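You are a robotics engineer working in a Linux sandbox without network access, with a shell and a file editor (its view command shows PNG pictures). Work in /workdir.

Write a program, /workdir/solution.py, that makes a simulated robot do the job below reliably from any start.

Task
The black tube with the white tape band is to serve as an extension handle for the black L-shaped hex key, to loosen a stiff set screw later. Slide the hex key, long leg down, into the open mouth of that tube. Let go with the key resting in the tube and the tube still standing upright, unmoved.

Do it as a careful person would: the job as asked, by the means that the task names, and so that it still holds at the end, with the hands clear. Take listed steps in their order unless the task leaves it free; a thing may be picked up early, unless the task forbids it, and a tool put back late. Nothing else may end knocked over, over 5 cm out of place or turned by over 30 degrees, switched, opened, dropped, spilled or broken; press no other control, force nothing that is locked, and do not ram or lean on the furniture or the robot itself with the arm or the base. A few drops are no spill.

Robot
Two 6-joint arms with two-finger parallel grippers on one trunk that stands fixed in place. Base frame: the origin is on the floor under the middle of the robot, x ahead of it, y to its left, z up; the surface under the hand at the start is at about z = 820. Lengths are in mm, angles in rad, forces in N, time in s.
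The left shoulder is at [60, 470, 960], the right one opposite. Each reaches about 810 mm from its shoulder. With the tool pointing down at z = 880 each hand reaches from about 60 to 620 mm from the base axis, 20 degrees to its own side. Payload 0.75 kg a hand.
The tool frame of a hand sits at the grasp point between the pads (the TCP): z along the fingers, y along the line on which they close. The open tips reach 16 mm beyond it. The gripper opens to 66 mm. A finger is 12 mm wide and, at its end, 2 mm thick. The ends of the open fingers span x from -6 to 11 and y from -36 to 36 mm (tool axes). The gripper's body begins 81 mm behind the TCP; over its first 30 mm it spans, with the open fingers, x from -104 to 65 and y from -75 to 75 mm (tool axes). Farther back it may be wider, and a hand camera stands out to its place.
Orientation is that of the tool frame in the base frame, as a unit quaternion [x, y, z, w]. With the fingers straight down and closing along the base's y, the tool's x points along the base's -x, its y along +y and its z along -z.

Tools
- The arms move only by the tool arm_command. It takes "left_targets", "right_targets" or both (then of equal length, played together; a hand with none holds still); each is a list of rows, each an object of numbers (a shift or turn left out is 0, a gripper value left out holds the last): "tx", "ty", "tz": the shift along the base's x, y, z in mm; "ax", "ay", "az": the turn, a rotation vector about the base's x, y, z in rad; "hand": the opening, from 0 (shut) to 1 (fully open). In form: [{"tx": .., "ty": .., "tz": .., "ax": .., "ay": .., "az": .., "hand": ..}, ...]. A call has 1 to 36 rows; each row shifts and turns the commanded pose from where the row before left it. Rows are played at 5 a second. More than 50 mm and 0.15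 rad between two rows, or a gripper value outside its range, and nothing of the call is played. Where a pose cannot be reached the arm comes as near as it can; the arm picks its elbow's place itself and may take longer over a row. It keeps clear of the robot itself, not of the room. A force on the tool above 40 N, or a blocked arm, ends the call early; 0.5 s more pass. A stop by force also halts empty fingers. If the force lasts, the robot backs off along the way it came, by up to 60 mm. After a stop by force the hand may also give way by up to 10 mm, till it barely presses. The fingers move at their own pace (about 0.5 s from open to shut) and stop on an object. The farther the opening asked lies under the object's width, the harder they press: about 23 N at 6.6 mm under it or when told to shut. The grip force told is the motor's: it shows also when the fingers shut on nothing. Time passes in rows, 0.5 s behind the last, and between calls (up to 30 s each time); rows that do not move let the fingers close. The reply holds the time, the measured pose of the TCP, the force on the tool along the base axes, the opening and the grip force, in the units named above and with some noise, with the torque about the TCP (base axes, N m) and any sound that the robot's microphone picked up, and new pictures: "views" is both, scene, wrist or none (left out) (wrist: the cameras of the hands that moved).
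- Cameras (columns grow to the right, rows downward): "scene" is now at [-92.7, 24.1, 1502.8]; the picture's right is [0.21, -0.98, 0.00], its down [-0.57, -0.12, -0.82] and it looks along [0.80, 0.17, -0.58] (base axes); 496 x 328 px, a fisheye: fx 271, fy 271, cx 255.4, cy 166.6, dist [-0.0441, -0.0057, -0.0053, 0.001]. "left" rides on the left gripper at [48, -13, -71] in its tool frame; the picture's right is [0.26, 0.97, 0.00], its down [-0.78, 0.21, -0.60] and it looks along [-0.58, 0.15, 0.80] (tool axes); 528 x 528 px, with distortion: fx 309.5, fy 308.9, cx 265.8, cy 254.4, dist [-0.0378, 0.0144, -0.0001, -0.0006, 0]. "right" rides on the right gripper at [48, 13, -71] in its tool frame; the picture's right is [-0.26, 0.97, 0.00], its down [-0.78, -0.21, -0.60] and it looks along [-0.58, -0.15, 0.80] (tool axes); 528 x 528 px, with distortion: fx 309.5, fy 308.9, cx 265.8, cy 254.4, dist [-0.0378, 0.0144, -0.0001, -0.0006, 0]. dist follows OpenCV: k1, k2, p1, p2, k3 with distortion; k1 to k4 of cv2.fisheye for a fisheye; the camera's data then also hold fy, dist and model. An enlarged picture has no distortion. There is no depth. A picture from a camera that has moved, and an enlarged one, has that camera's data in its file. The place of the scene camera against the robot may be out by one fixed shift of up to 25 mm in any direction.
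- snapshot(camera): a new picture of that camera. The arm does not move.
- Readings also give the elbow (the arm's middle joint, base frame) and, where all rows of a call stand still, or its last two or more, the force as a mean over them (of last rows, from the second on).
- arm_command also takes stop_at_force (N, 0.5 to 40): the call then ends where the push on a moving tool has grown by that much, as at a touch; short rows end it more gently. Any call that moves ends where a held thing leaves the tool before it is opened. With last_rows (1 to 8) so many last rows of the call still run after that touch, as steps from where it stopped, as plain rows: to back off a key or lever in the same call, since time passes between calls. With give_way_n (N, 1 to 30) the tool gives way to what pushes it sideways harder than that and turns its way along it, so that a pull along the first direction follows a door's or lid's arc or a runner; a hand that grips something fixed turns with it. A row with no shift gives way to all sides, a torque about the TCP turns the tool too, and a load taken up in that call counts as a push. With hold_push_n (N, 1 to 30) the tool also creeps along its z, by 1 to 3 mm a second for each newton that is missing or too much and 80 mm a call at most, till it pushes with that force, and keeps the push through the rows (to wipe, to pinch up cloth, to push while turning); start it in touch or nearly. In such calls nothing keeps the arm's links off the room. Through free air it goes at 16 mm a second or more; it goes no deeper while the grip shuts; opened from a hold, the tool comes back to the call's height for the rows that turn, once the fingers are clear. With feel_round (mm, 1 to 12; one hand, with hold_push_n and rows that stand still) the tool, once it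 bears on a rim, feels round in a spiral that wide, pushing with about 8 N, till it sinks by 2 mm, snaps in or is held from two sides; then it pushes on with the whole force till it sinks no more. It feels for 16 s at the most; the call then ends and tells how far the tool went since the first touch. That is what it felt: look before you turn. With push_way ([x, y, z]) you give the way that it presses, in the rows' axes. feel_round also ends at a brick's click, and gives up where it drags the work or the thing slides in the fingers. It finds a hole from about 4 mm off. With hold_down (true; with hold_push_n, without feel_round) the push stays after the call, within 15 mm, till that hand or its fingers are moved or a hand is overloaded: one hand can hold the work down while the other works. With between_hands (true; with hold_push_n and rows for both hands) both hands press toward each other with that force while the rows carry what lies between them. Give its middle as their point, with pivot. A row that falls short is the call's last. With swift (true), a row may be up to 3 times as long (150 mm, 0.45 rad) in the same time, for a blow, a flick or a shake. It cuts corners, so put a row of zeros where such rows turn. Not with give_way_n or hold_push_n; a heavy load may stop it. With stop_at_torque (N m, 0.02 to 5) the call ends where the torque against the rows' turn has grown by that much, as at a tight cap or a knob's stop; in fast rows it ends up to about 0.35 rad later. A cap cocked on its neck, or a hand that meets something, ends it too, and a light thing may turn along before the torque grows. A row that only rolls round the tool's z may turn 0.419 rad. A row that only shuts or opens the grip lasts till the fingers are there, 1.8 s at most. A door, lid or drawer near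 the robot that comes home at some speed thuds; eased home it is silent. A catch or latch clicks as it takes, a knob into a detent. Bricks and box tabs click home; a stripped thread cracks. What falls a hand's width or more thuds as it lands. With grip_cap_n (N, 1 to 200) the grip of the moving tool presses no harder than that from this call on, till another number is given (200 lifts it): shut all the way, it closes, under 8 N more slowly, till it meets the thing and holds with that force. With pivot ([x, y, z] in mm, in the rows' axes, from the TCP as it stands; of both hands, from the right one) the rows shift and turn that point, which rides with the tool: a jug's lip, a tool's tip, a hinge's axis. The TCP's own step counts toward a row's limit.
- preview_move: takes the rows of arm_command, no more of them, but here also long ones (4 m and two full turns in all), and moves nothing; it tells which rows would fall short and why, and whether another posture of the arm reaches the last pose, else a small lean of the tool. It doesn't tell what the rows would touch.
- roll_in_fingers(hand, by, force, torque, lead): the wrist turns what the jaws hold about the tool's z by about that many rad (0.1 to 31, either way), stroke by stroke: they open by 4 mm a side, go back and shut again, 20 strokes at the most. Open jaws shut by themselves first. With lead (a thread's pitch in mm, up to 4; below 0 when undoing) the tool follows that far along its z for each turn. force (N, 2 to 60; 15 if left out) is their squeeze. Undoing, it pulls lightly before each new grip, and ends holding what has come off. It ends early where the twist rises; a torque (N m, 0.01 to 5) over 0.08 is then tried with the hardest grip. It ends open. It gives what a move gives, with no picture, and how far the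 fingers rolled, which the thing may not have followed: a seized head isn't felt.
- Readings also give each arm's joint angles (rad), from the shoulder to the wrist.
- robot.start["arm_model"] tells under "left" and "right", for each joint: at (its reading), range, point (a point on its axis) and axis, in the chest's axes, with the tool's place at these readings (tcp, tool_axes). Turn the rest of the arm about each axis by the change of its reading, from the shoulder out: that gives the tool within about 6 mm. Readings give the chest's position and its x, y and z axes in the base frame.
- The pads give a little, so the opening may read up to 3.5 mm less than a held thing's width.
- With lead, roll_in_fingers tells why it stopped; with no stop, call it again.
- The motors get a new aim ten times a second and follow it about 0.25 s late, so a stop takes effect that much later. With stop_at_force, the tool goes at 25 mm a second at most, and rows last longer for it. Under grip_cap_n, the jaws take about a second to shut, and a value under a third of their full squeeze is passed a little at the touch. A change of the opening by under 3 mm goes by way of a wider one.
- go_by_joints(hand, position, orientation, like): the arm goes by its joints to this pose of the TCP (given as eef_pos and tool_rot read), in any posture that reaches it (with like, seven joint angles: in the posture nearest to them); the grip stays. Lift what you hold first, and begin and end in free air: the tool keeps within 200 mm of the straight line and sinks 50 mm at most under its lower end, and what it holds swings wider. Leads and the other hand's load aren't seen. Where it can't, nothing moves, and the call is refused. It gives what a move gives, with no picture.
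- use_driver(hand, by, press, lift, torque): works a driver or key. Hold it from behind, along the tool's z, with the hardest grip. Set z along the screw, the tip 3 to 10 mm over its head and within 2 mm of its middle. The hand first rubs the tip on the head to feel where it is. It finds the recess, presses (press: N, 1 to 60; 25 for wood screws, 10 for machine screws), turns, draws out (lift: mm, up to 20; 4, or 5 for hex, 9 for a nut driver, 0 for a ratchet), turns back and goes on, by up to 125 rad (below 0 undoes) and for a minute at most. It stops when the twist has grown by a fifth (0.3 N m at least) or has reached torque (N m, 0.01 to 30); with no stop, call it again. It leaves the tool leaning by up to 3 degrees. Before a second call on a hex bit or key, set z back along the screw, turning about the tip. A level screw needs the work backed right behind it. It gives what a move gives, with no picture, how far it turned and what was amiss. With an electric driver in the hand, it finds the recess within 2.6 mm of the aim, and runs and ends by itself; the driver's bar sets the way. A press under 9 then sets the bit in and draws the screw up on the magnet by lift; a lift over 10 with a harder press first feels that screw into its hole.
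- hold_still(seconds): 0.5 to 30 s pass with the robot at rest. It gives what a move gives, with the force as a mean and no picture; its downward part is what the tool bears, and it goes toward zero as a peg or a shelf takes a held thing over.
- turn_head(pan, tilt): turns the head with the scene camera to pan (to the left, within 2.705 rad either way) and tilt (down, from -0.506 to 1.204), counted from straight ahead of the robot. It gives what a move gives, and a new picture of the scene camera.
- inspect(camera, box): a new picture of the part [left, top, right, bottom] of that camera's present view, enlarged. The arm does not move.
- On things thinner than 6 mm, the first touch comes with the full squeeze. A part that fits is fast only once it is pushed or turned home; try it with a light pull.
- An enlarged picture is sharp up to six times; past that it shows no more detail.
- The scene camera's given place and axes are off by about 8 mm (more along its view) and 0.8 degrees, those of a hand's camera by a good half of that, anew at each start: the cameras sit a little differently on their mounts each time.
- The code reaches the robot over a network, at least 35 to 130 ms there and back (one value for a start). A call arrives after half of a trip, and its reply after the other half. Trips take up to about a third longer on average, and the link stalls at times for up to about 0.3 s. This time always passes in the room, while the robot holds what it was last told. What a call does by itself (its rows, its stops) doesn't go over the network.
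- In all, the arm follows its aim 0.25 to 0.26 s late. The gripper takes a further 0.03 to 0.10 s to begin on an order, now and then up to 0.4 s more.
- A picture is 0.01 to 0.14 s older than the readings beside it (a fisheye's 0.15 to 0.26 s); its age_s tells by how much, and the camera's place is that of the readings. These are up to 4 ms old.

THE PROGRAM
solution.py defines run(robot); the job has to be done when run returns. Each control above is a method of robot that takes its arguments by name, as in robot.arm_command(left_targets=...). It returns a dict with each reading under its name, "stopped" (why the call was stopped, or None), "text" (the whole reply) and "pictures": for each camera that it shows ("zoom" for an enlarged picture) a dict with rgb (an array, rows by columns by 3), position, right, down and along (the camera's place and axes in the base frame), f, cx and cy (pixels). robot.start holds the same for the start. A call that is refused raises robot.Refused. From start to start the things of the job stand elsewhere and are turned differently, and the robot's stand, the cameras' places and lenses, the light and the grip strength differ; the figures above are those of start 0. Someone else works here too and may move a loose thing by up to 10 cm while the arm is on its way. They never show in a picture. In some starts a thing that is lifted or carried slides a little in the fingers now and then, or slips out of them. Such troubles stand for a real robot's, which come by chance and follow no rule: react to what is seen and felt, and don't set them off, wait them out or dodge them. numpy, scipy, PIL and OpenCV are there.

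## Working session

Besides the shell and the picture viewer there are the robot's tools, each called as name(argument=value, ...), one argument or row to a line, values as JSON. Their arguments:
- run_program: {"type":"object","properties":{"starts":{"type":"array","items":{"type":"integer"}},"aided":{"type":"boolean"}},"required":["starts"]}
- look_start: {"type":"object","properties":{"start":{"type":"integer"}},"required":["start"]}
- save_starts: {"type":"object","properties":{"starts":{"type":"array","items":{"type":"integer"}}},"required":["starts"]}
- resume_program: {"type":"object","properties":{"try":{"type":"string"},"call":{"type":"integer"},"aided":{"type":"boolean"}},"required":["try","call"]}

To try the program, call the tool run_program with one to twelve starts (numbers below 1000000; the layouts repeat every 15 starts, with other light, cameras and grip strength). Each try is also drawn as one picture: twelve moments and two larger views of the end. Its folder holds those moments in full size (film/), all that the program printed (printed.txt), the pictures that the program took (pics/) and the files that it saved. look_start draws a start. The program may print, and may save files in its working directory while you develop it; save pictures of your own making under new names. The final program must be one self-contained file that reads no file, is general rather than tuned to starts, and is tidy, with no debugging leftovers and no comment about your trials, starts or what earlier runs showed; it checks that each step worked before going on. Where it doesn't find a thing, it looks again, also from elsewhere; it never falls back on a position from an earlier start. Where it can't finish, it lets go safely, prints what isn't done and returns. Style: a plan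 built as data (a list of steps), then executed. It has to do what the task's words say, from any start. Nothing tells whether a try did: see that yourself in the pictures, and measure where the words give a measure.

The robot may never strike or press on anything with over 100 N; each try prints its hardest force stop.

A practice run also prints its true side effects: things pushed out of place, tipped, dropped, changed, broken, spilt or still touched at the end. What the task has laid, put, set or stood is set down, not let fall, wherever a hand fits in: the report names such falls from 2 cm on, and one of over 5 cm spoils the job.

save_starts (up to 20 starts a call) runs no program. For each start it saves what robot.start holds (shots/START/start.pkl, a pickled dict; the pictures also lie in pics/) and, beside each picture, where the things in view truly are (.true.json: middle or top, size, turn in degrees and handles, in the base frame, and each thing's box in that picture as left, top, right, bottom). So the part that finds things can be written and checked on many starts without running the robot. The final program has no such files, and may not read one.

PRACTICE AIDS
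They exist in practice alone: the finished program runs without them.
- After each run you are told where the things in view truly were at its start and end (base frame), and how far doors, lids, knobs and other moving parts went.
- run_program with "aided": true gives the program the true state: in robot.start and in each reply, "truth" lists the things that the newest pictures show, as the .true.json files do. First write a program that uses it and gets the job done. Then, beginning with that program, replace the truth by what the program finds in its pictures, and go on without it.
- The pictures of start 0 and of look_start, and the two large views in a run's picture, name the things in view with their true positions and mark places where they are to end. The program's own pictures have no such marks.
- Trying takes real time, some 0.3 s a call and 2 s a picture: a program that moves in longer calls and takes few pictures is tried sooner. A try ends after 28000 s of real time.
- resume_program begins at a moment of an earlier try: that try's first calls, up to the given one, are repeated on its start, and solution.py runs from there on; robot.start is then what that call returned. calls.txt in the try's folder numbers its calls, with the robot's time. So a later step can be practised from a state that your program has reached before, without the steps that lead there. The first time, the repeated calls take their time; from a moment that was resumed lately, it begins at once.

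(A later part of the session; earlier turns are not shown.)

```bash
cd /workdir; cat src/2_vision.py
```

```text
# ---------------------------------------------------------------- pictures

Outline = namedtuple("Outline", "pixels normals used")
Fit = namedtuple("Fit", "mean cov hits share")


class View:
    """A picture and its camera's pose (x right, y down, z ahead); hidden pixels are NaN."""

    def __init__(self, picture):
        self.camera = frame(picture["position"], [picture["right"], picture["down"], picture["along"]])
        self.focal = np.array([picture["f"], picture.get("fy", picture["f"])])
        self.centre = np.array([picture["cx"], picture["cy"]])
        self.dist = picture.get("dist")
        self.fisheye = picture.get("model") == "fisheye"
        self.grey = cv2.GaussianBlur(picture["rgb"].astype(np.float32).mean(2), (0, 0), 0.7)

    def at(self, camera):
        view = copy.copy(self)
        view.camera = camera
        return view

    def within(self, thing):
        """The same view in the frame of a thing with the given pose."""
        return self.at(inv(thing) @ self.camera)

    def without(self, *bodies):
        """The same view with convex bodies, each given by points, hidden."""
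        mask = np.zeros(self.grey.shape, np.uint8)
        for body in bodies:
            hull = cv2.convexHull(self.project(body).clip(-5000, 5000).round().astype(np.int32))
            cv2.fillConvexPoly(mask, hull, 1)
        view = copy.copy(self)
        view.grey = np.where(cv2.dilate(mask, np.ones((5, 5), np.uint8)), np.nan, self.grey)
        return view

    def project(self, points):
        local = (points - self.camera[:3, 3]) @ self.camera[:3, :3]
        xy, k = local[..., :2] / np.maximum(local[..., 2:], 1.0), self.dist
        r2 = (xy ** 2).sum(-1, keepdims=True) + 1e-12
        if k is not None and self.fisheye:
            t = np.arctan(np.sqrt(r2))
            xy = xy * t * np.polyval([*k[::-1], 1], t ** 2) / np.sqrt(r2)
        elif k is not None:
            radial = 1 + k[0] * r2 + k[1] * r2 ** 2 + k[4] * r2 ** 3
            xy = xy * (radial + 2 * k[2] * xy[..., 1:] + 2 * k[3] * xy[..., :1]) + r2 * [k[3], k[2]]
        return xy * self.focal + self.centre

    def sample(self, pixels):
        return map_coordinates(self.grey, [pixels[..., 1], pixels[..., 0]], order=1, cval=np.nan)

    def shade(self, points):
        """Logarithm of the brightness at these points in space."""
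        return np.log(self.sample(self.project(points)) + 10)


def mean_seen(values, least=1, axis=0):
    """Mean of the values that are not NaN, filled up with zeros to the least count."""
    return np.nansum(values, axis) / np.maximum(np.isfinite(values).sum(axis), least)


def edge_along(view, points, ahead, dark):
    """Outline through the points, heading for those ahead, with the dark side given."""
    pixels = view.project(points)
    normals = unit(view.project(ahead) - pixels)[:, ::-1] * [1, -1]
    normals *= np.sign(((pixels - view.project(dark)) * normals).sum(1, keepdims=True))
    return Outline(pixels, normals, np.ones(len(pixels), bool))


def joined(outlines):
    return Outline(*map(np.concatenate, zip(*outlines)))


def edge_offsets(view, outline, reach):
    """How far along each normal the picture steps from dark to light, and by how much."""
    span = np.arange(-reach - 2, reach + 2.01, 0.5)
    profile = view.sample(outline.pixels[:, None] + span[:, None] * outline.normals[:, None])
    slope = np.nan_to_num(2 * gaussian_filter1d(profile, 1.2, axis=1, order=1, truncate=3))
    before, here, after, span = slope[:, 3:-5], slope[:, 4:-4], slope[:, 5:-3], span[4:-4]
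    peaks = here * ((here >= before) & (here >= after))
    best = np.arange(len(peaks)), np.argmax(peaks * (1 - 0.4 * (span / reach) ** 2), 1)
    curve = np.minimum(before[best] - 2 * here[best] + after[best], -1e-6)
    return span[best[1]] + 0.25 * ((before[best] - after[best]) / curve).clip(-1, 1), peaks[best]


def fit_outline(outline_of, view_of, mean, cov, start=None, reaches=(12, 6, 3, 2, 2)):
    """Updates an estimate so that the outline, as seen in view_of(estimate), lies on the edges."""
    root = np.linalg.cholesky(cov)
    x = np.array(mean if start is None else start, float)
    for reach in reaches:
        view = view_of(x)
        outline = outline_of(view)
        offsets, strength = edge_offsets(view, outline, reach)
        seen = outline.used & np.isfinite(view.sample(outline.pixels + 2 * outline.normals))
        found = seen & (strength > 3)
        moves = [outline_of(view_of(x + 1e-3 * column)).pixels - outline.pixels for column in root.T]
        slopes = (np.array(moves) * outline.normals).sum(2).T / 1e-3
        misfit = offsets
        for round_ in range(8):
            scale = max(0.6, reach / (2 + round_))
            weights = 0.5 * found / (1 + (misfit / scale) ** 2) ** 2 / scale ** 2
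            inverse = inv(slopes.T @ (slopes * weights[:, None]) + np.eye(len(x)))
            step = inverse @ (slopes.T @ (weights * offsets) - np.linalg.solve(root, x - mean))
            misfit = offsets - slopes @ step
        x = x + root @ step
    hits = int((found & (np.abs(misfit) < 1.2)).sum())
    return Fit(x, root @ inverse @ root.T, hits, hits / max(seen.sum(), 1))


# ---------------------------------------------------------------- shapes
# Key frame: origin where the legs' axes meet, x to the long leg's tip, y to the short leg's end.
# Tube frame: origin in the middle of its foot, z up.

def ring(radius, height, angles):
    radius, height, angles = np.broadcast_arrays(radius, height, angles)
    return np.stack([radius * np.cos(angles), radius * np.sin(angles), height], -1)


def key_spine():
    """Points along the key's axis, and the heading from tip to end at each."""
    long, short = np.linspace(LONG_LEG - 3, BEND, 28), np.linspace(BEND, SHORT_LEG - 2, 12)
    bend = np.radians([15, 30, 45, 60, 75])
    points = np.vstack([np.outer(long, X), BEND * (X + Y) - ring(BEND, 0, np.pi / 2 - bend), np.outer(short, Y)])
    return points, ring(1, 0, np.pi - np.r_[0 * long, bend, 0 * short + np.pi / 2])


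KEY_SPINE, KEY_HEADING = key_spine()
KEY_SECTION = ring(2.8, 0, np.arange(6) * np.pi / 3)[:, :2]
KEY_LEGS = [grid([-3, LONG_LEG], [-3, 3], [-3, 3]), grid([-3, 3], [-3, SHORT_LEG], [-3, 3])]
TUBE_BODY = ring(*grid([TUBE_RADIUS], [0, TUBE_HEIGHT], np.linspace(0, 2 * np.pi, 16)).T)


def finger_body(opening, side, length):
    """Corners of the sections through a finger, from its tip back over this length."""
    back, edge, outer = grid(np.linspace(0, length, 7), [-1, 1], [0, 1]).T
    taper = 0.26 * back
    return FINGERTIP + np.c_[edge * (5 + taper), side * (opening / 2 + outer * (1.5 + taper)), -back]


def finger_outline(view, opening):
    inner, outer, far = np.array([8.0, 0, 16.5]), np.array([8.0, 1.46, 16.5]), np.array([-2.1, 0.05, 16.75])
    edges = [(inner, far, 0.1, 0.9, [0, 1, -1]), (far, far + [-7.9, 1.5, -30], 0.05, 0.8, [1, 0.3, 0]),
             (outer, outer + [5.14, 5.29, -20], 0.1, 1.0, [-1, 0, 0])]
    parts = []
    for side, (a, b, first, last, inward) in product((-1, 1), edges):
        points, mirror = a + np.outer(np.linspace(first, last, 14), b - a) + Y * opening / 2, [1, side, 1]
        parts.append(edge_along(view, *(mirror * (points + d) for d in (0, 0.01 * (b - a), inward))))
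    return joined(parts)


def key_outline(view):
    spine = np.vstack([KEY_SPINE, LONG_LEG * X, SHORT_LEG * Y])
    heading = np.vstack([KEY_HEADING, X, Y])
    across = np.stack([np.cross(Z, heading), 0 * heading + Z], 1)
    corners, middles = view.project(spine[:, None] + KEY_SECTION @ across), view.project(spine)
    onward = unit(view.project(spine + heading) - middles)
    parts, count = [], len(KEY_SPINE)
    for side in (1, -1):
        normals = side * onward[:count, ::-1] * [1, -1]
        outermost = np.argmax((corners[:count] * normals[:, None]).sum(2), 1)
        parts.append(Outline(corners[np.arange(count), outermost], normals, np.ones(count, bool)))
    for end in (-2, -1):
        sides = np.roll(corners[end], 1, 0) - corners[end]
        normals = unit(sides)[:, ::-1] * [1, -1]
        normals *= np.sign(((corners[end] - middles[end]) * normals).sum(1, keepdims=True))
        parts += [Outline(corners[end] + share * sides, normals, normals @ onward[end] > 0.6)
                  for share in (0.25, 0.5, 0.75)]
    return joined(parts)


def tube_outline(view):
    eye = view.camera[:3, 3]
    facing, parts = np.arctan2(eye[1], eye[0]), []
    heights = np.r_[np.linspace(12, BAND[0] - 5, 16), np.linspace(136, TUBE_HEIGHT - 2, 8)]
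    radii = np.where(heights < BAND[0], TUBE_RADIUS, NECK_RADIUS)
    for side in (1, -1):
        points = ring(radii, heights, facing + side * np.arccos((radii / norm(eye[:2])).clip(0, 1)))
        parts.append(edge_along(view, points, points + Z, points * Z))
    near = facing + np.radians(np.linspace(-62, 62, 12))
    top = facing + np.radians(np.linspace(-78, 78, 16)) + np.pi * (eye[2] > TUBE_HEIGHT)
    for radius, height, angles, dark in [(NECK_RADIUS, TUBE_HEIGHT, top, -Z), (17.5, 0.5, near, Z),
                                         (16.8, BAND[0], near, -Z), (16.8, BAND[1], near, Z)]:
        points = ring(radius, height, angles)
        parts.append(edge_along(view, points, ring(radius, height, angles + 0.02), points + dark))
    return joined(parts)


# ---------------------------------------------------------------- finding things

def fit_mount(view, opening):
    """The hand camera's true pose in the tool frame, from the open fingers in its picture."""
    def view_of(x):
        return view.at(pose(x[:3]) @ view.camera @ pose(turn=x[3:]))

    outline = finger_outline(view, opening)
    moves = [finger_outline(view_of(x), opening).pixels - outline.pixels for x in np.eye(6)[:3]]
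    shifts = grid(*[np.arange(-12, 12.1, 1.5)] * 3)
    pixels = outline.pixels + np.tensordot(shifts, moves, 1)
    light, dark = (np.log(view.sample(pixels + gap * outline.normals) + 10) for gap in (3, -3))
    best = shifts[np.argmax(np.nansum((light - dark).clip(-0.3, 0.6), 1))]
    fit = fit_outline(lambda seen: finger_outline(seen, opening), view_of, np.zeros(6),
                      np.diag([4, 4, 4, 0.005, 0.005, 0.005]) ** 2, np.r_[best, 0, 0, 0], (8, 4, 2, 2))
    return view_of(fit.mean).camera if fit.share > 0.5 else None


def key_guesses(view, centre, half, cell=1.5):
    """Likely poses of a key lying within a square on the bench: thin dark lines that form an L."""
    def ahead(image, x, y):
        return np.roll(image, (-round(y / cell), -round(x / cell)), (0, 1))

    def smear(image, x, y):
        return cv2.blur(image, (int(x / cell) | 1, int(y / cell) | 1))

    count = int(1.2 * half / cell)
    ticks = np.arange(-count, count + 1) * cell
    middle = np.r_[centre[:2], BENCH + KEY_RADIUS]
    flat = view.shade(middle + grid(ticks, ticks, [0])).reshape(len(ticks), -1).T.astype(np.float32)
    bright = np.percentile(np.nan_to_num(flat), 90)
    guesses = []
    for degrees in range(0, 180, 3):
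        turned = cv2.getRotationMatrix2D((count, count), degrees, 1)
        image = cv2.warpAffine(flat, turned, flat.shape, borderValue=np.nan)
        sides = [np.minimum(ahead(image, *gap), ahead(image, *-gap)) for gap in 7 * np.eye(2)[::-1]]
        lines = [((side - image) / 0.6).clip(0, 1) * ((side - bright + 0.6) / 0.2).clip(0, 1) for side in sides]
        long, short = (smear(np.nan_to_num(line, nan=0.3), *size) for line, size in zip(lines, [(80, 1), (1, 22)]))
        on_x, on_y = (smear(np.nan_to_num(line), *size) for line, size in zip(lines, [(8, 1), (1, 8)]))
        for x, y in product((1, -1), repeat=2):
            score = (ahead(long, 50 * x, 0) * (0.4 + 0.6 * ahead(short, 0, 20 * y))
                     - 0.15 * (ahead(on_x, 103 * x, 0) + ahead(on_x, -11 * x, 0))
                     - 0.1 * (ahead(on_y, 0, 43 * y) + ahead(on_y, 0, -11 * y)))
            _, best, _, (column, row) = cv2.minMaxLoc(score)
            guesses.append((best, pose(middle, Z * np.radians(degrees))
                            @ frame([ticks[column], ticks[row], 0], np.diag([x, y, x * y]))))
    return [guess for score, guess in sorted(guesses, key=lambda pair: -pair[0])[:3] if score > 0.35]


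def tube_guesses(view, centre, half, lifts=(0,), cell=3.0):
    """Likely poses of the tube within a square: a dark upright with a white band."""
    ticks = np.arange(-half, half + 1, cell)
    feet = grid(ticks, ticks, lifts) + np.r_[centre[:2], BENCH]
    near = unit((view.camera[:3, 3] - feet) * [1, 1, 0])
    aside = np.cross(Z, near)

    def shades(heights, spots):
        return view.shade(np.array([feet + z * Z + a * near + b * aside for z in heights for a, b in spots]))

    face = [(16, 0), (11, 12), (11, -12)]
    band = shades([94, 101, 107], face)
    dark = np.vstack([shades([15, 40, 65, 86, 115], face), shades([135, 148], [(14, 0), (9, 10), (9, -10)])])
    beside = np.vstack([shades([10, 40, 70, 117, 145], [(0, 22), (0, -22)]), shades([-10], [(17, 0)]),
                        shades([TUBE_HEIGHT + 5], [(-16, 0)])])
    white, black = mean_seen(band), mean_seen(dark)
    score = (0.3 * mean_seen(((band - black) / 0.9).clip(-1, 1), len(band))
             + 0.4 * mean_seen(((white - dark) / 0.9).clip(-1, 1), 12)
             + 0.3 * mean_seen(((beside - black) / 0.7).clip(-1, 1), 5))
    guesses = []
    while len(guesses) < 3 and score.max() > 0.6:
        foot = feet[np.argmax(score)]
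        guesses.append(pose(foot))
        score[norm(feet - foot, axis=1) < 15] = 0
    return guesses


def refine(view, outline_of, guesses):
    """The guess whose outline fits best once shifted and turned on the bench, or None."""
    def thing(guess, x):
        return pose(guess[:3, 3] + x[:3], x[3:]) @ pose(-guess[:3, 3]) @ guess

    cov = np.diag([8, 8, 1, 0.012, 0.012, 0.1]) ** 2
    fits = [(fit_outline(outline_of, lambda x: view.within(thing(guess, x)), np.zeros(6), cov,
                         reaches=(6, 3, 2)), guess) for guess in guesses]
    good = [(fit, guess) for fit, guess in fits if fit.share > 0.65 and fit.hits > 35]
    if not good:
        return None
    fit, guess = max(good, key=lambda pair: pair[0].hits)
    return thing(guess, fit.mean * [1, 1, 0, 0, 0, 1])


def hold_guess(view, hold):
    """The key's pose in the tool frame, among slid and turned ones, that best covers dark lines."""
    grip = pose(FINGERTIP - KEY_RADIUS * Z)
    options = grid(np.arange(-8, 8.1, 2), np.arange(-1.4, 1.41, 0.07), np.arange(-0.6, 0.61, 0.1))
    holds = (grip @ spin(Y, options[:, 2]) @ spin(X, options[:, 1]) @ pose(np.outer(options[:, 0], X))
             @ inv(grip) @ hold)
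    spine = place(holds, KEY_SPINE)
    aside = 4.5 * unit(np.cross(place(holds, KEY_SPINE + KEY_HEADING) - spine, spine - view.camera[:3, 3]))
    middle = view.shade(spine)
    contrast = sum(((view.shade(spine + side * aside) - middle) / 0.6).clip(-0.5, 1) for side in (1, -1))
    return holds[np.argmax(mean_seen(contrast, 20, axis=1) - 0.1 * norm(options * [0.05, 1, 1], axis=1))]
```

```bash
cd /workdir; cat src/3_arm.py src/4_plan.py
```

```text
# ---------------------------------------------------------------- arm

class Arm:
    """One arm, with estimates of its joints' errors, sag and friction."""

    SAG = np.array([0, -22, -6, 0, 3, 0]) * 1e-3
    FRICTION = np.array([2.5, 17, 6, 2, 3, 3]) * 1e-3
    JITTER = np.array([2, 2, 2.5, 4, 3, 5]) * 1e-3

    def __init__(self, robot, hand):
        self.robot, self.hand = robot, hand
        self.chain = Chain(robot.start, hand)
        self.read(robot.start)
        self.told = self.chain.tool(self.q)
        self.lag = np.c_[self.SAG, self.FRICTION]
        self.lag_cov = np.array([np.diag([friction / 2, friction / 3]) ** 2 for friction in self.FRICTION])
        self.offset, self.offset_cov = np.zeros(6), np.diag([0.02, 0.015, 0.015, 0.04, 0.03, 0.05]) ** 2
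        self.mount = None

    def read(self, reply):
        self.q = np.array(reply[self.hand + "_joint angles"])[Chain.JOINTS]
        self.opening = reply[self.hand + "_width"]

    @property
    def posture(self):
        return self.q + self.offset

    @property
    def tool(self):
        return self.chain.tool(self.posture)

    @property
    def holds_key(self):
        return 2.5 < self.opening < 7

    def calibrate(self, picture):
        self.mount = fit_mount(View(picture).within(self.chain.tool(self.q)), self.opening)

    def look(self):
        """A new view from the hand's camera in the tool frame, the fingers hidden."""
        view = View(self.robot.snapshot(camera=self.hand)["pictures"][self.hand]).at(self.mount)
        return view.without(*(finger_body(self.opening, side, 55) for side in (1, -1)))

    def command(self, poses, opening=None, **options):
        """Plays the poses as rows; raises Setback if the robot stops short."""
        rows, hand = [], {} if opening is None else {"hand": opening / FULL_OPENING}
        for goal in poses:
            for step in between(self.told, goal, 48.0, 0.145):
                change = np.r_[difference(self.told, step)].tolist()
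                rows.append(dict(zip(("tx", "ty", "tz", "ax", "ay", "az"), change), **hand))
                self.told = step
        for first in range(0, len(rows), 36):
            reply = self.robot.arm_command(**{self.hand + "_targets": rows[first:first + 36]}, **options)
            self.read(reply)
            if reply["stopped"]:
                self.told = self.chain.tool(self.q)
                raise Setback(reply["stopped"])

    def anchor(self):
        """Gives the robot its present aim as an absolute pose, so that no error of the rows remains."""
        aim = self.chain.tool(self.q + self.lag[:, 0])
        self.read(self.robot.go_by_joints(
            hand=self.hand, position=aim[:3, 3].tolist(), like=np.insert(self.q, 2, 0).tolist(),
            orientation=Rotation.from_matrix(aim[:3, :3]).as_quat().tolist()))
        self.told = aim

    def follow(self, postures, learn=True):
        """Runs through the postures, leading each joint by its sag and its friction."""
        path = np.vstack([self.q, postures - self.offset])
        ways = np.sign(np.diff(path, axis=0)) * (np.ptp(path, axis=0) > 1.2e-3)
        leads = self.lag[:, 0] + ways * self.lag[:, 1]
        aims = np.vstack([path[0] + leads[0], path[1:] + leads])
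        self.command(self.chain.tool(aims))
        if learn:
            self.learn_lag(aims[-1] - self.q, self.q - path[0], ways[-1])

    def learn_lag(self, lead, travel, way):
        """Kalman update of each joint's sag and friction from the lead that it came to rest with."""
        drift = self.FRICTION * min(0.03 + 0.5 * norm(travel), 0.4)
        for j in range(6):
            cov = self.lag_cov[j] + np.diag([drift[j], drift[j] / 2]) ** 2
            slid = np.sign(travel[j]) if 2.5e-3 < abs(travel[j]) < 0.02 else way[j]
            if slid:
                model = np.array([1.0, slid])
                gain = cov @ model / (model @ cov @ model + self.JITTER[j] ** 2)
                self.lag[j] += gain * (lead[j] - model @ self.lag[j])
                cov = cov - np.outer(gain, model @ cov)
            self.lag_cov[j] = cov
        self.lag[:, 1] = self.lag[:, 1].clip(0.2 * self.FRICTION, 3 * self.FRICTION)

    def glide(self, goal, step=10.0, learn=True):
        path = self.chain.line(self.tool, goal, step)
        if self.chain.slack(path) < -0.08:
            raise Setback("the arm cannot follow the way")
        self.follow(path, learn)

    def settle(self, goal, within=1.5, tries=4):
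        for _ in range(tries):
            if norm(difference(self.tool, goal)[0]) < within:
                return
            self.glide(goal)

    def touch_down(self, goal):
        """Goes down till the bench stops the hand; returns how far above the goal that was."""
        for depth in (2.5, 4.5, 6.5, 8.5):
            self.glide(pose(-depth * Z) @ goal, 4.0, learn=False)
            height = self.tool[2, 3] - goal[2, 3]
            if height + depth > 2:
                return height
        raise Setback("the bench is not where it was seen")

    def grip(self, opening):
        """Eases the joints and sets the fingers."""
        self.command([self.chain.tool(self.q + self.lag[:, 0])])
        self.command([self.told] * 2, opening)


class Tracker:
    """Follows a thing on the bench with a hand's camera, and with it the errors of that arm's joints."""

    def __init__(self, arm, thing, outline_of, guesses_of):
        self.arm, self.thing, self.outline_of, self.guesses_of = arm, thing, outline_of, guesses_of
        self.cov = None

    def moved(self, x):
        return pose(self.thing[:3, 3] + x[6:9], x[9] * Z) @ pose(-self.thing[:3, 3]) @ self.thing

    def fit(self, view, cov, start=None):
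        def view_of(x):
            return view.within(inv(self.arm.chain.tool(self.arm.q + x[:6])) @ self.moved(x))

        return fit_outline(self.outline_of, view_of, np.r_[self.arm.offset, np.zeros(4)], cov, start)

    def accept(self, fit):
        if fit.share < 0.55 or fit.hits < 16:
            return False
        self.thing, self.cov = self.moved(fit.mean), fit.cov
        self.arm.offset, self.arm.offset_cov = fit.mean[:6], fit.cov[:6, :6]
        return True

    def track(self, view):
        """Refines the thing's pose from a view in the tool frame; False if it is not seen there."""
        drift = np.diag(np.r_[[0.002] * 6, 0.4, 0.4, 0.2, 0.002]) ** 2
        return self.cov is not None and self.accept(self.fit(view, self.cov + drift))

    def find(self, view, half):
        """Like track, but searches the square around the thing's last place."""
        cov = np.diag(np.r_[[0.008] * 6, 30, 30, 1.5, 0.2]) ** 2
        cov[:6, :6] += self.arm.offset_cov
        last, self.cov = self.thing, None
        for guess in self.guesses_of(view.within(inv(self.arm.tool)), last[:3, 3], half):
            lift = guess[2, 3] - last[2, 3]
            self.thing = pose(-lift * Z) @ guess
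            if self.accept(self.fit(view, cov, np.r_[self.arm.offset, lift * Z, 0])):
                return True
        self.thing = last
        return False


# ---------------------------------------------------------------- planning

Grasp = namedtuple("Grasp", "arm hold put_down")
Entry = namedtuple("Entry", "heading cost")

WORK_AREA = np.array([[310, -280], [520, 370]])
FURNITURE = np.array([
    [[590, 230, 0], [700, 405, 2000]],     # post behind the bench
    [[690, -900, 0], [1500, 900, 2000]],   # machine
    [[470, -900, 0], [700, -370, 1200]],   # fixtures on the right
    [[250, 560, 0], [700, 900, 960]],      # fixtures on the left
    [[-500, -600, 0], [110, 600, 960]],    # the robot's trunk
    [[-500, -150, 0], [40, 150, 2000]],    # its head
])
HAND_BODY = np.vstack([
    grid(np.linspace(-36, 36, 5), np.linspace(-75, 75, 9), [-81, -112]),          # finger rail
    grid(np.linspace(-118, -45, 5), np.linspace(-28, 28, 4), [-95, -125, -160]),  # housing
    grid([36, 52, 68], np.linspace(-28, 28, 4), [-60, -95]),                      # camera
    ring(*grid([50], [-140, -170, -200, -230], np.arange(12) * np.pi / 6).T),     # wrist
])
FOREARM = ring(*grid([45], [150, 200, 250, 300], np.arange(8) * np.pi / 4).T)
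FLATS = np.pi / 6
OPENING_TO_GRASP, OPENING_TO_RELEASE = 18.0, 28.0
ABOVE_MOUTH, RELEASE_GAP, LOOK_BACK, CARRY_HEIGHT = LONG_LEG + 14, 2.5, 115.0, 18.0


def parking(arm):
    return pose([260, -450 * arm.chain.side, 1070], np.pi * Y)


def backed(tool, distance):
    return tool @ pose(-np.multiply.outer(distance, Z))


def hold_for(key, spot, along, lean=0.0):
    """The lying key's pose in the tool frame when taken at a spot, the tool's x along the given way."""
    along = unit(key[:3, :3] @ along * [1, 1, 0])
    tips = np.r_[place(key, spot[None])[0, :2], key[2, 3] - KEY_RADIUS + 5 * abs(np.sin(lean))]
    return inv(frame(tips, [along, np.cross(along, Z), -Z]) @ spin(Y, lean) @ pose(-FINGERTIP)) @ key


def end_hold(key):
    """The hold by the short leg's end, with the hand rolled so that the pads lie on two of its flats."""
    upright = hold_for(key, (SHORT_LEG - 4) * Y, -Y)
    depth = (KEY_RADIUS - 3.6 * np.sin(FLATS)) / np.cos(FLATS)
    return pose(FINGERTIP - depth * Z, FLATS * upright[1, 0] * X) @ pose(KEY_RADIUS * Z - FINGERTIP) @ upright


def hanging(tube, heading, height=0.0, back=0.0, hold=None):
    """The key's pose, long leg down the tube's axis and short leg on the rim, raised and drawn back."""
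    short = ring(1, 0, heading)
    key = frame(tube[:3, 3] + (TUBE_HEIGHT + KEY_RADIUS + height) * Z, [-Z, short, np.cross(short, Z)])
    return key @ pose(-back * np.sign(hold[2, 2]) * Z) @ inv(hold)


class Planner:
    """Chooses grasps and ways that keep the hand off the tube and the furniture."""

    def __init__(self, arms, tube):
        self.arms, self.tube = arms, tube

    def tube_gap(self, points):
        local = points - self.tube[:3, 3]
        out, up = norm(local[..., :2], axis=-1), local[..., 2]
        return np.minimum(*(np.hypot((out - radius).clip(0), (up - height).clip(0))
                            for radius, height in [(NECK_RADIUS, TUBE_HEIGHT), (TUBE_RADIUS + 1, 130)]))

    def clearance(self, arm, postures, opening, hold=None, fingers_touch=False):
        """For each posture, the least gap between the arm, with what it holds, and the surroundings."""
        forearm, tool = arm.chain.frames(np.nan_to_num(np.atleast_2d(postures)))
        tips = [finger_body(opening, side, 90) for side in (1, -1)]
        tips += [] if hold is None else [place(hold, np.vstack([KEY_SPINE[::3], LONG_LEG * X]))]
        body = np.concatenate([place(tool, HAND_BODY), place(forearm, FOREARM)], 1)
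        points = np.concatenate([body, place(tool, np.vstack(tips))], 1)
        idle = parking(self.arms[arm is self.arms[0]])[:3, 3] + [[-300, -80, -20], [110, 80, 400]]
        gaps = [self.tube_gap(points), (body if fingers_touch else points)[..., 2] - BENCH]
        gaps += [norm(points - points.clip(*box), axis=-1) for box in [*FURNITURE, idle]]
        return np.min([gap.min(1) for gap in gaps], 0)

    def route(self, arm, goal, hold=None, margin=30.0):
        """Postures from where the arm is to a tool pose, by the shortest clear way found."""
        start, end = arm.posture, arm.chain.solve(goal)
        if arm.chain.slack(end) < 0:
            raise Setback("a pose is out of reach")
        ends = np.array([arm.tool[:3, 3], goal[:3, 3]])
        gaps = self.clearance(arm, [start, end], arm.opening, hold)
        rng = np.random.default_rng(0)
        for spread in np.linspace(0, 150, 80):
            via = ends[0] + np.sort(rng.uniform(-0.2, 1.2, (2, 1)), 0).clip(0, 1) * (ends[1] - ends[0])
            via += spread * (rng.normal(0, 0.5, (2, 3)) + 0.7 * Z)
            if hold is not None:
                bounds = np.vstack([WORK_AREA, ends[:, :2]])
                via[:, :2] = via[:, :2].clip(bounds.min(0), bounds.max(0))
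            path = arm.chain.sweep(start, end, via)
            travelled = norm(arm.chain.tool(path)[:, None, :3, 3] - ends, axis=-1)
            needed = np.minimum(margin, (gaps - 3 + 0.2 * travelled).min(1))
            if (arm.chain.slack(path) > min(arm.chain.slack(start), 0) - 0.02
                    and np.abs(np.diff(path, axis=0)).max() < 0.35
                    and (self.clearance(arm, path, arm.opening, hold) > needed).all()):
                return path
        raise Setback("no clear way was found")

    def entry(self, arm, hold, spare=0.08):
        """The short leg's heading with which this arm best lowers the key into the tube, or None."""
        entries = []
        for heading in np.arange(0, 2 * np.pi, 0.13):
            seated = hanging(self.tube, heading, hold=hold)
            poses = np.array([hanging(self.tube, heading, ABOVE_MOUTH, LOOK_BACK, hold),
                              hanging(self.tube, heading, ABOVE_MOUTH, hold=hold), backed(seated, 70), seated])
            postures = arm.chain.solve(poses)
            slack = arm.chain.slack(postures)
            if slack < spare or np.ptp(postures, axis=0).max() > 1.5:
                continue
            gaps = self.clearance(arm, postures, OPENING_TO_RELEASE)
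            if gaps[:3].min() > 25 and gaps[3] > 5:
                outside = norm(poses[0, :2, 3] - poses[0, :2, 3].clip(*WORK_AREA))
                entries.append(Entry(heading, outside / 150 - 3 * min(slack, 0.4)
                                     + 0.5 * np.ptp(postures, axis=0).sum() - np.minimum(gaps[:3], 60).min() / 100
                                     + 0.05 * norm(postures[0] - arm.posture)))
        return min(entries, key=lambda entry: entry.cost, default=None)

    def grasp_margin(self, arm, key, hold):
        """By how much, in mm, a grasp and the way down to it are clear and within reach."""
        postures = arm.chain.solve(backed(key @ inv(hold), np.array([0, 30, 60])))
        slack = arm.chain.slack(postures)
        if slack < 0 or np.ptp(postures, axis=0).max() > 1:
            return -1.0
        return min(250 * slack, self.clearance(arm, postures, OPENING_TO_GRASP, fingers_touch=True).min())

    def grasp(self, key, margin):
        """The end hold if an arm can take it, else a hold by which to move the key first."""
        hold = end_hold(key)
        finishers = [arm for arm in self.arms if self.entry(arm, hold, 0.12)]
        if not finishers:
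            raise Setback("no arm reaches the tube's mouth")
        arm = max(finishers, key=lambda arm: self.grasp_margin(arm, key, hold))
        if self.grasp_margin(arm, key, hold) > margin:
            return Grasp(arm, hold, None)
        spots = [(s * X, X) for s in (16, 32, 48, 64, 80)] + [(s * Y, Y) for s in (20, 28)]
        options = []
        for arm, (spot, along), side, lean in product(self.arms, spots, (1, -1), (0, 0.25, -0.25, 0.5, -0.5)):
            hold = hold_for(key, spot, side * along, lean)
            room = self.grasp_margin(arm, key, hold)
            if room > 8:
                options.append((min(room, 45) - 25 * abs(lean) - 0.1 * norm(spot - 35 * X), arm, hold))
        for _, arm, hold in sorted(options, key=lambda option: -option[0])[:12]:
            target = self.resting_place(arm, key, hold, finishers)
            if target is not None:
                return Grasp(arm, hold, target)
        raise Setback("the key cannot be taken where it lies")

    def resting_place(self, arm, key, hold, finishers):
        """The nearest pose to which the key can be carried low, and from which it can be taken by its end."""
        options = grid(*(np.arange(low + 45, high - 44, 40) for low, high in WORK_AREA.T), np.arange(-2.4, 2.5, 0.4))
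        middle = place(key, np.array([[40.0, 10, 0]]))[0] * [1, 1, 0]
        order = np.argsort(norm(options[:, :2] - middle[:2], axis=1) + 70 * np.abs(options[:, 2]))
        lift, lying = pose(CARRY_HEIGHT * Z), key @ inv(hold)
        least = min(self.grasp_margin(arm, key, hold), 30) - 3
        for x, y, turn in options[order]:
            target = pose([x, y, 0], turn * Z) @ pose(-middle) @ key
            if (self.tube_gap(place(target, KEY_SPINE)).min() < 70 or self.grasp_margin(arm, target, hold) < 30
                    or max(self.grasp_margin(other, target, end_hold(target)) for other in finishers) < 45):
                continue
            path = arm.chain.line(lift @ lying, lift @ target @ inv(hold), 15.0)
            if arm.chain.slack(path) > 0.03 and self.clearance(arm, path, 5, hold, True).min() > least:
                return target
        return None
```

```bash
cd /workdir; cat src/5_steps.py src/dev.py src/t_flat.py; cat dev_off.py o1.py summ.sh
```

```text
# ---------------------------------------------------------------- the job

class Job:
    """The steps of the job, and what is known between them."""

    def __init__(self, robot):
        self.robot = robot
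        self.arms = [Arm(robot, "left"), Arm(robot, "right")]
        for arm in self.arms:
            arm.calibrate(robot.start["pictures"][arm.hand])
        self.head = View(robot.start["pictures"]["scene"])
        self.head_shift = np.zeros(3)
        self.tube = self.key = None
        self.arm = self.hold = self.put_down = self.heading = self.tracker = None

    @property
    def planner(self):
        return Planner(self.arms, self.tube)

    # Looking

    def head_view(self, centre, half):
        """An enlarged picture from the head of a square on the bench, and of what stands on it."""
        corners = np.r_[centre[:2], BENCH] + grid([-half, half], [-half, half], [0, 0.6 * TUBE_HEIGHT])
        pixels = self.head.project(corners - self.head_shift)
        size = np.array(self.head.grey.shape[::-1])
        box = np.r_[pixels.min(0).clip(0, size - 20), pixels.max(0).clip(20, size)].round().astype(int)
        view = View(self.robot.inspect(camera="scene", box=box.tolist())["pictures"]["zoom"])
        return view.at(pose(self.head_shift) @ view.camera)

    def spot_tube(self, view, centre, half):
        return refine(view, tube_outline, tube_guesses(view, centre, half))

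    def spot_key(self, view, centre, half):
        if self.tube is not None:
            view = view.without(place(self.tube, TUBE_BODY))
        return refine(view, key_outline, key_guesses(view, centre, half))

    def watch_tube(self):
        """Looks for the tube from the head; True if it now stands elsewhere."""
        centre = self.tube[:3, 3]
        tube = self.spot_tube(self.head_view(centre, 140), centre, 140)
        moved = tube is not None and norm(tube[:3, 3] - centre) > 20
        if moved:
            self.tube = tube
        return moved

    def measure_hold(self):
        """Measures how the key sits in the fingers; returns how far its tip has moved there."""
        view, grip = self.arm.look(), pose(FINGERTIP - KEY_RADIUS * Z)

        def fit_from(hold):
            def slid(x):
                return grip @ pose(x[:3], x[3:]) @ inv(grip) @ hold

            fit = fit_outline(key_outline, lambda x: view.within(slid(x)), np.zeros(6),
                              np.diag([2, 0.4, 0.8, 0.06, 0.06, 0.02]) ** 2, reaches=(8, 4, 2, 2))
            return fit, slid(fit.mean)

        if not self.arm.holds_key:
            raise Setback("the key is not in the fingers")
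        fit, hold = fit_from(self.hold)
        if fit.share < 0.7:
            fit, hold = max((fit, hold), fit_from(hold_guess(view, self.hold)), key=lambda pair: pair[0].hits)
        if fit.share < 0.4:
            raise Setback("the key is not seen in the fingers")
        moved = norm(place(hold - self.hold, LONG_LEG * X[None]))
        self.hold = hold
        dbg('hold', self, view, fit, moved)
        return view.without(*(place(hold, leg) for leg in KEY_LEGS)), moved

    # Steps

    def clear_view(self):
        for arm in self.arms:
            if self.tube is None:
                arm.glide(pose((1080 - arm.tool[2, 3]) * Z) @ arm.tool, 40.0, learn=False)
                arm.glide(parking(arm), 40.0, learn=False)
                arm.anchor()
            elif norm(difference(arm.tool, parking(arm))[0]) > 30:
                arm.follow(self.planner.route(arm, parking(arm)))

    def find_things(self):
        self.head = View(self.robot.turn_head(pan=0.1, tilt=0.85)["pictures"]["scene"])
        tube, self.key = None, None
        tiles = [(self.head_view(centre, 230), centre) for centre in np.array([[430, 190], [430, -130]])]
        for view, centre in tiles:
            tube = self.spot_tube(view, centre, 230) if tube is None else tube
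        if tube is None:
            raise Setback("the tube was not found")
        self.tube = tube
        for view, centre in tiles:
            self.key = self.spot_key(view, centre, 230) if self.key is None else self.key
        if self.key is None:
            raise Setback("the key was not found")
        dbg('found', self)

    def hover(self):
        for _ in range(5):
            arm, self.hold, self.put_down = self.planner.grasp(self.key, 22)
            if self.arm not in (None, arm):
                self.clear_view()
            self.arm, expected = arm, self.key
            heights = backed(self.key @ inv(self.hold), np.array([170, 140, 110, 85, 60]))
            above = next(tool for tool in heights if arm.chain.slack(arm.chain.solve(tool)) > 0.05 or
                         tool is heights[-1])
            arm.follow(self.planner.route(arm, above))
            self.watch_tube()
            from_head = self.spot_key(self.head_view(self.key[:3, 3], 170), self.key[:3, 3], 170)
            self.tracker = Tracker(arm, self.key if from_head is None else from_head, key_outline, key_guesses)
            if self.tracker.find(arm.look(), 150):
                if from_head is not None:
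                    shift = difference(from_head, self.tracker.thing)[0] * [1, 1, 0]
                    self.head_shift, self.tube = self.head_shift + shift, pose(shift) @ self.tube
            elif from_head is None:
                raise Setback("the key is not where it was seen")
            self.key = self.tracker.thing
            dbg('hover', self, from_head)
            shift, turn = difference(expected, self.key)
            if (self.tracker.cov is not None and norm(shift) < 45 and norm(turn) < 0.3
                    and self.planner.grasp_margin(arm, self.key, self.hold) > (5 if self.put_down is not None else 14)):
                return
        raise Setback("the hand did not get over the key")

    def take_key(self):
        arm = self.arm
        arm.follow(self.planner.route(arm, backed(self.key @ inv(self.hold), 60), margin=15))
        arm.grip(OPENING_TO_GRASP)
        for height in (30, 8, 0):
            view = arm.look()
            if not (self.tracker.track(view) or self.tracker.find(view, 60)):
                raise Setback("the key is not under the hand")
            shift, turn = difference(self.key, self.tracker.thing)
            self.key = self.tracker.thing
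            dbg('take', self, height)
            if norm(shift) > 15 or norm(turn) > 0.2:
                raise Setback("the key has been moved")
            if height:
                arm.settle(backed(self.key @ inv(self.hold), height), 1.5 if height < 10 else 4.0)
        height = arm.touch_down(self.key @ inv(self.hold))
        dbg('touch', self, height)
        if height > 3:
            raise Setback("a finger stands on the key")
        arm.grip(0)
        arm.glide(pose(CARRY_HEIGHT * Z) @ arm.tool, 6.0)
        if not arm.holds_key:
            raise Setback("the fingers missed the key")

    def shift_key(self):
        if self.put_down is None:
            return None
        self.lay_down(self.put_down)
        return "hover over the key"

    def lay_down(self, key):
        arm, tool = self.arm, key @ inv(self.hold)
        arm.glide(pose(CARRY_HEIGHT * Z) @ tool, 20.0)
        arm.glide(pose(5 * Z) @ tool, 6.0)
        arm.touch_down(tool)
        arm.grip(OPENING_TO_GRASP)
        arm.glide(backed(tool, 60), 15.0)
        self.key = key

    def turn_key(self):
        arm = self.arm
        arm.glide(pose(25 * Z) @ arm.tool, 10.0)
        self.measure_hold()
        for _ in range(4):
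            entry = self.planner.entry(arm, self.hold)
            if entry is None:
                raise Setback("the key cannot be lowered into the tube in this hold")
            self.heading = entry.heading
            arm.follow(self.planner.route(arm, self.over_mouth(ABOVE_MOUTH, LOOK_BACK), self.hold))
            tube_moved = self.watch_tube()
            view, slid = self.measure_hold()
            if not tube_moved and slid < 12:
                self.tracker = Tracker(arm, self.tube, tube_outline,
                                       lambda *where: tube_guesses(*where, lifts=np.arange(-15, 16, 5)))
                if not self.tracker.find(view, 45):
                    raise Setback("the tube is not seen from the hand")
                self.tube = self.tracker.thing
                dbg('tube', self, view)
                return
        raise Setback("the key did not get in front of the tube")

    def over_mouth(self, height, back=0.0):
        return hanging(self.tube, self.heading, height, back, self.hold)

    def steer(self, height, back=0.0, within=2.0):
        self.arm.settle(self.over_mouth(height, back), within)
        view, slid = self.measure_hold()
        seen = self.tracker.track(view)
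        self.tube = self.tracker.thing
        dbg('tube', self, view, height, back, seen)
        return seen

    def aim(self):
        for height, back in [(ABOVE_MOUTH, LOOK_BACK), (ABOVE_MOUTH, 75)]:
            if not self.steer(height, back, 4.0):
                raise Setback("the tube was lost from sight")
        self.steer(ABOVE_MOUTH)

    def lower(self):
        for height in (94, 82, 68, 54, 40, 25, 10, RELEASE_GAP):
            self.steer(height)

    def let_go(self):
        self.arm.grip(OPENING_TO_RELEASE)
        self.arm.glide(backed(self.arm.tool, 70), 8.0)
        self.arm.look()


PLAN = [
    ("clear the view", Job.clear_view),
    ("find the tube and the key", Job.find_things),
    ("hover over the key", Job.hover),
    ("take the key", Job.take_key),
    ("shift the key if it lies awkwardly", Job.shift_key),
    ("turn the long leg down", Job.turn_key),
    ("aim at the mouth", Job.aim),
    ("slide the key in", Job.lower),
    ("let go", Job.let_go),
]


def run(robot):
    job, names, index = Job(robot), [name for name, _ in PLAN], 0
    while index < len(PLAN):
        name, step = PLAN[index]
        back_to = step(job)
        index = names.index(back_to) if back_to else index + 1


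import pickle, traceback
np.set_printoptions(precision=2, suppress=True, linewidth=200)
class Spy:
    def __init__(self, robot):
        self._r, self.log, self.start, self.Refused = robot, [('start', {}, robot.start)], robot.start, robot.Refused
        self.truth = {}
        self.note(robot.start)
    def note(self, r):
        for t in r.get('truth', []): self.truth[t['name']] = t
    def __getattr__(self, name):
        def call(**kw):
            r = getattr(self._r, name)(**kw)
            self.log.append((name, kw, r)); self.note(r)
            odd = [l for l in r['text'].split('\n') if not l.startswith(('left', 'right', 'chest', 'head', 'time', 'taken', 'stops so', '1.', '2.', '3.', '4.', '5.', '6.', '7.', '8.', 'sound: none'))]
            if odd: print('  #%d' % (len(self.log)-1), name, ' | '.join(odd)[:200])
            return r
        return call
_run = run
def run(robot):
    global SPY
    SPY = Spy(robot)
    try:
        _run(SPY)
    finally:
        pickle.dump(SPY.log, open('log.pkl', 'wb'))

def true_key():
    t = SPY.truth.get('hex key')
    return None if t is None else t
def dbg(what, job, *a):
    n = len(SPY.log)-1
    tk, tt = SPY.truth.get('hex key'), SPY.truth.get('white-taped tube')
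    mid = lambda T: place(T, np.array([[44.6, 15.1, 0]]))[0]
    if what == 'found':
        print(n, 'found key', mid(job.key), 'tube', job.tube[:2, 3], 'true', tk and tk['centre'], tt and tt['centre'])
    if what == 'hover':
        print(n, 'hover', job.arm.hand, 'direct' if job.put_down is None else 'shift', 'head' if a[0] is not None else 'NOHEAD', 'hand' if job.tracker.cov is not None else 'NOHAND', mid(job.key)[:2].round(), 'tube', job.tube[:2, 3].round(), 'true', tk and tk['centre'][:2])
    if what == 'take' and a[0] == 0:
        print(n, 'take err', difference(job.key @ inv(job.hold), job.arm.tool)[0], 'off', np.degrees(job.arm.offset).round(1))
    if what == 'touch':
        print(n, 'touch', place(inv(job.key @ inv(job.hold)) @ job.arm.tool, FINGERTIP[None])[0]-FINGERTIP)
    if what == 'hold':
        job.last_hold = 'hold %.2f/%d tip %s' % (a[1].share, a[1].hits, place(job.hold, LONG_LEG*X[None])[0].round(1))
        SPY.log.append(('hold', dict(view=a[0].camera, hold=job.hold, opening=job.arm.opening), {}))
        if job.heading is None: print(n, job.last_hold, job.hold[:3, 3])
    if what == 'tube':
        key = job.arm.tool @ job.hold
        est = (mid(key)-job.tube[:3, 3])
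        tr = np.array(tk['centre'])-np.r_[tt['centre'][:2], BENCH] if tk and tt else 0*est
        tip = place(key, LONG_LEG*X[None])[0]-job.tube[:3, 3]
        print(n, '%s' % (np.round(a[1:3]) if len(a) > 1 else 'first'), a[3] if len(a) > 3 else '', job.last_hold, 'tip', tip[:2].round(1), 'est-true', (est-tr).round(1), 'tilt', tk and tk['tilt'])
        SPY.log.append(('tube', dict(view=a[0].camera, tube=inv(job.arm.tool) @ job.tube, hold=job.hold, opening=job.arm.opening), {}))
import builtins, io
_out = io.StringIO()
def print(*a, **k):
    builtins.print(*a, **k, file=_out)
_run2 = run
def run(robot):
    try:
        _run2(robot)
    except Exception:
        _out.write(traceback.format_exc()); builtins.print(traceback.format_exc()[-500:])
    open('out.txt', 'w').write(_out.getvalue())
def run(robot):
    global FLATS
    job = Job(robot); names = [n for n, _ in PLAN]
    job.clear_view(); job.find_things()
    def note(tag):
        job.measure_hold(); arm = job.arm
        h = job.hold; k = SPY.truth['hex key']; key = arm.tool @ h
        print(tag, 't%.0f' % [r for n, _, r in SPY.log if 'time_s' in r][-1]['time_s'], 'w', arm.opening, job.last_hold[5:12], 'grip', place(h, 29*Y[None])[0].round(1), 'roll %.1f pivot %.1f' % (np.degrees(np.arcsin(h[2, 0])), np.degrees(np.arctan2(h[2, 1], -h[0, 1]))), 'tilt %.0f' % np.degrees(np.arccos(-key[2, 2])), k['tilt'])
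    job.heading = 0
    for deg in (30, 22, 15):
        FLATS = np.radians(deg)
        try:
            while True:
                job.hover(); arm = job.arm
                if job.put_down is None: break
                job.take_key(); job.shift_key()
            arm.follow(job.planner.route(arm, backed(job.key @ inv(job.hold), 60), margin=15))
            arm.grip(OPENING_TO_GRASP)
            for height in (30, 10, 0):
                view = arm.look()
                assert job.tracker.track(view) or job.tracker.find(view, 100)
                job.key = job.tracker.thing
                if height: arm.settle(pose(height*Z) @ job.key @ inv(job.hold), 1.5 if height < 20 else 4.0)
            T = job.key @ inv(job.hold)
            def where(tag): print('   ', tag, difference(T, arm.tool)[0].round(1), arm.opening, SPY.log[-1][2][arm.hand+'_force'], SPY.log[-1][2][arm.hand+'_grasp_force'])
            arm.glide(pose(-1*Z) @ T, 4., learn=False); where('down')
            for w in (13, 9):
                arm.command([arm.told]*2, w); arm.glide(pose(-2.5*Z) @ T, 4., learn=False); where('w')
            arm.command([arm.told]*4, 0, grip_cap_n=2); where('light')
            arm.glide(pose(-3*Z) @ T, 4., learn=False); where('press')
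            arm.command([arm.told]*2, 0, grip_cap_n=200); where('full')
            arm.glide(pose(40*Z) @ arm.tool, 6.0); nominal = job.hold
            note('lift %d' % deg)
            robot.hold_still(seconds=5)
            note('wait')
            job.hold = nominal
            job.lay_down(job.key)
        except Setback as e:
            print('setback', e); arm.glide(backed(arm.tool, 50)); arm.grip(20)
import pickle, time, glob, json, sys
for f in sorted(glob.glob('/workdir/src/[1-5]_*.py')): exec(compile(open(f).read(), f, 'exec'))
np.set_printoptions(precision=2, suppress=True, linewidth=200)
LAY = [(345,95,-23,427,-85),(396,77,14,285,-98),(343,117,126,376,-3),(370,273,-16,409,-141),(381,233,-31,539,-46),(447,214,-161,418,129),(294,21,57,465,-178),(370,143,-3,479,132),(514,182,173,322,-21),(546,147,-9,433,5),(404,237,43,436,-158),(318,104,74,506,-20),(468,58,62,420,-191),(478,53,95,397,33),(283,220,-51,312,61)]
def key_pose(x, y, yaw, flip=False):
    return pose([x, y, 822.5], Z*np.radians(yaw)) @ spin(X, np.pi*flip) @ frame([44.6, -15.1, 0], np.diag([-1., 1, -1]))
class Fake:
    def __init__(s, n): s.start = pickle.load(open(f'/workdir/shots/{n}/start.pkl', 'rb'))
def draw(view, outline_of, rgb, k=1):
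    im = cv2.resize((255*(rgb[..., ::-1]/255)**.7).astype('uint8'), None, fx=k, fy=k, interpolation=cv2.INTER_CUBIC)
    o = outline_of(view); off, st = edge_offsets(view, o, 2)
    seen = np.isfinite(view.sample(o.pixels+2*o.normals)) & o.used
    for p, s, h in zip(o.pixels, seen, (np.abs(off) < 1.2) & (st > 3)):
        if np.abs(p).max() < 3000: cv2.circle(im, tuple(((p*k+(k-1)/2)*16).astype(int).tolist()), 20, (255, 128, 0) if not s else (0, 255, 0) if h else (0, 0, 255), -1, cv2.LINE_AA, 4)
    return im
exec(open('dev_off.py').read())
rb = Fake(0); arms = [Arm(rb, 'left'), Arm(rb, 'right')]
for i, (x, y, yaw, tx, ty) in enumerate(LAY):
    t0 = time.time()
    P = Planner(arms, pose([tx, ty, BENCH])); key = key_pose(x, y, yaw)
    try:
        g = P.grasp(key, 20)
    except Setback as e:
        print(i, e); continue
    t1 = time.time()
    arm = g.arm; tool = key @ inv(g.hold)
    print(i, arm.hand, 'margin %.0f' % P.grasp_margin(arm, key, g.hold), tool[:3, 3], 'lean %.2f' % np.arccos(-tool[2, 2]), None if g.put_down is None else np.r_[difference(key, g.put_down)][[0,1,5]], 'dt %.1f' % (t1-t0), end=' ')
    if g.put_down is None:
        e = P.entry(arm, g.hold); arm.q = arm.chain.solve(pose(30*Z) @ tool); arm.opening = 4.4
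        look = hanging(P.tube, e.heading, ABOVE_MOUTH, LOOK_BACK, g.hold)
        try:
            r = P.route(arm, look, g.hold); print(len(r), r[-1], look[:2,3], 'dt %.1f' % (time.time()-t1), end='')
        except Setback as e: print(e, end='')
    print()
#!/bin/sh
for d in /workdir/runs/$1_*; do echo "== $d"; grep -E "$2" $d/out.txt | cut -c1-${3:-170}; done
```

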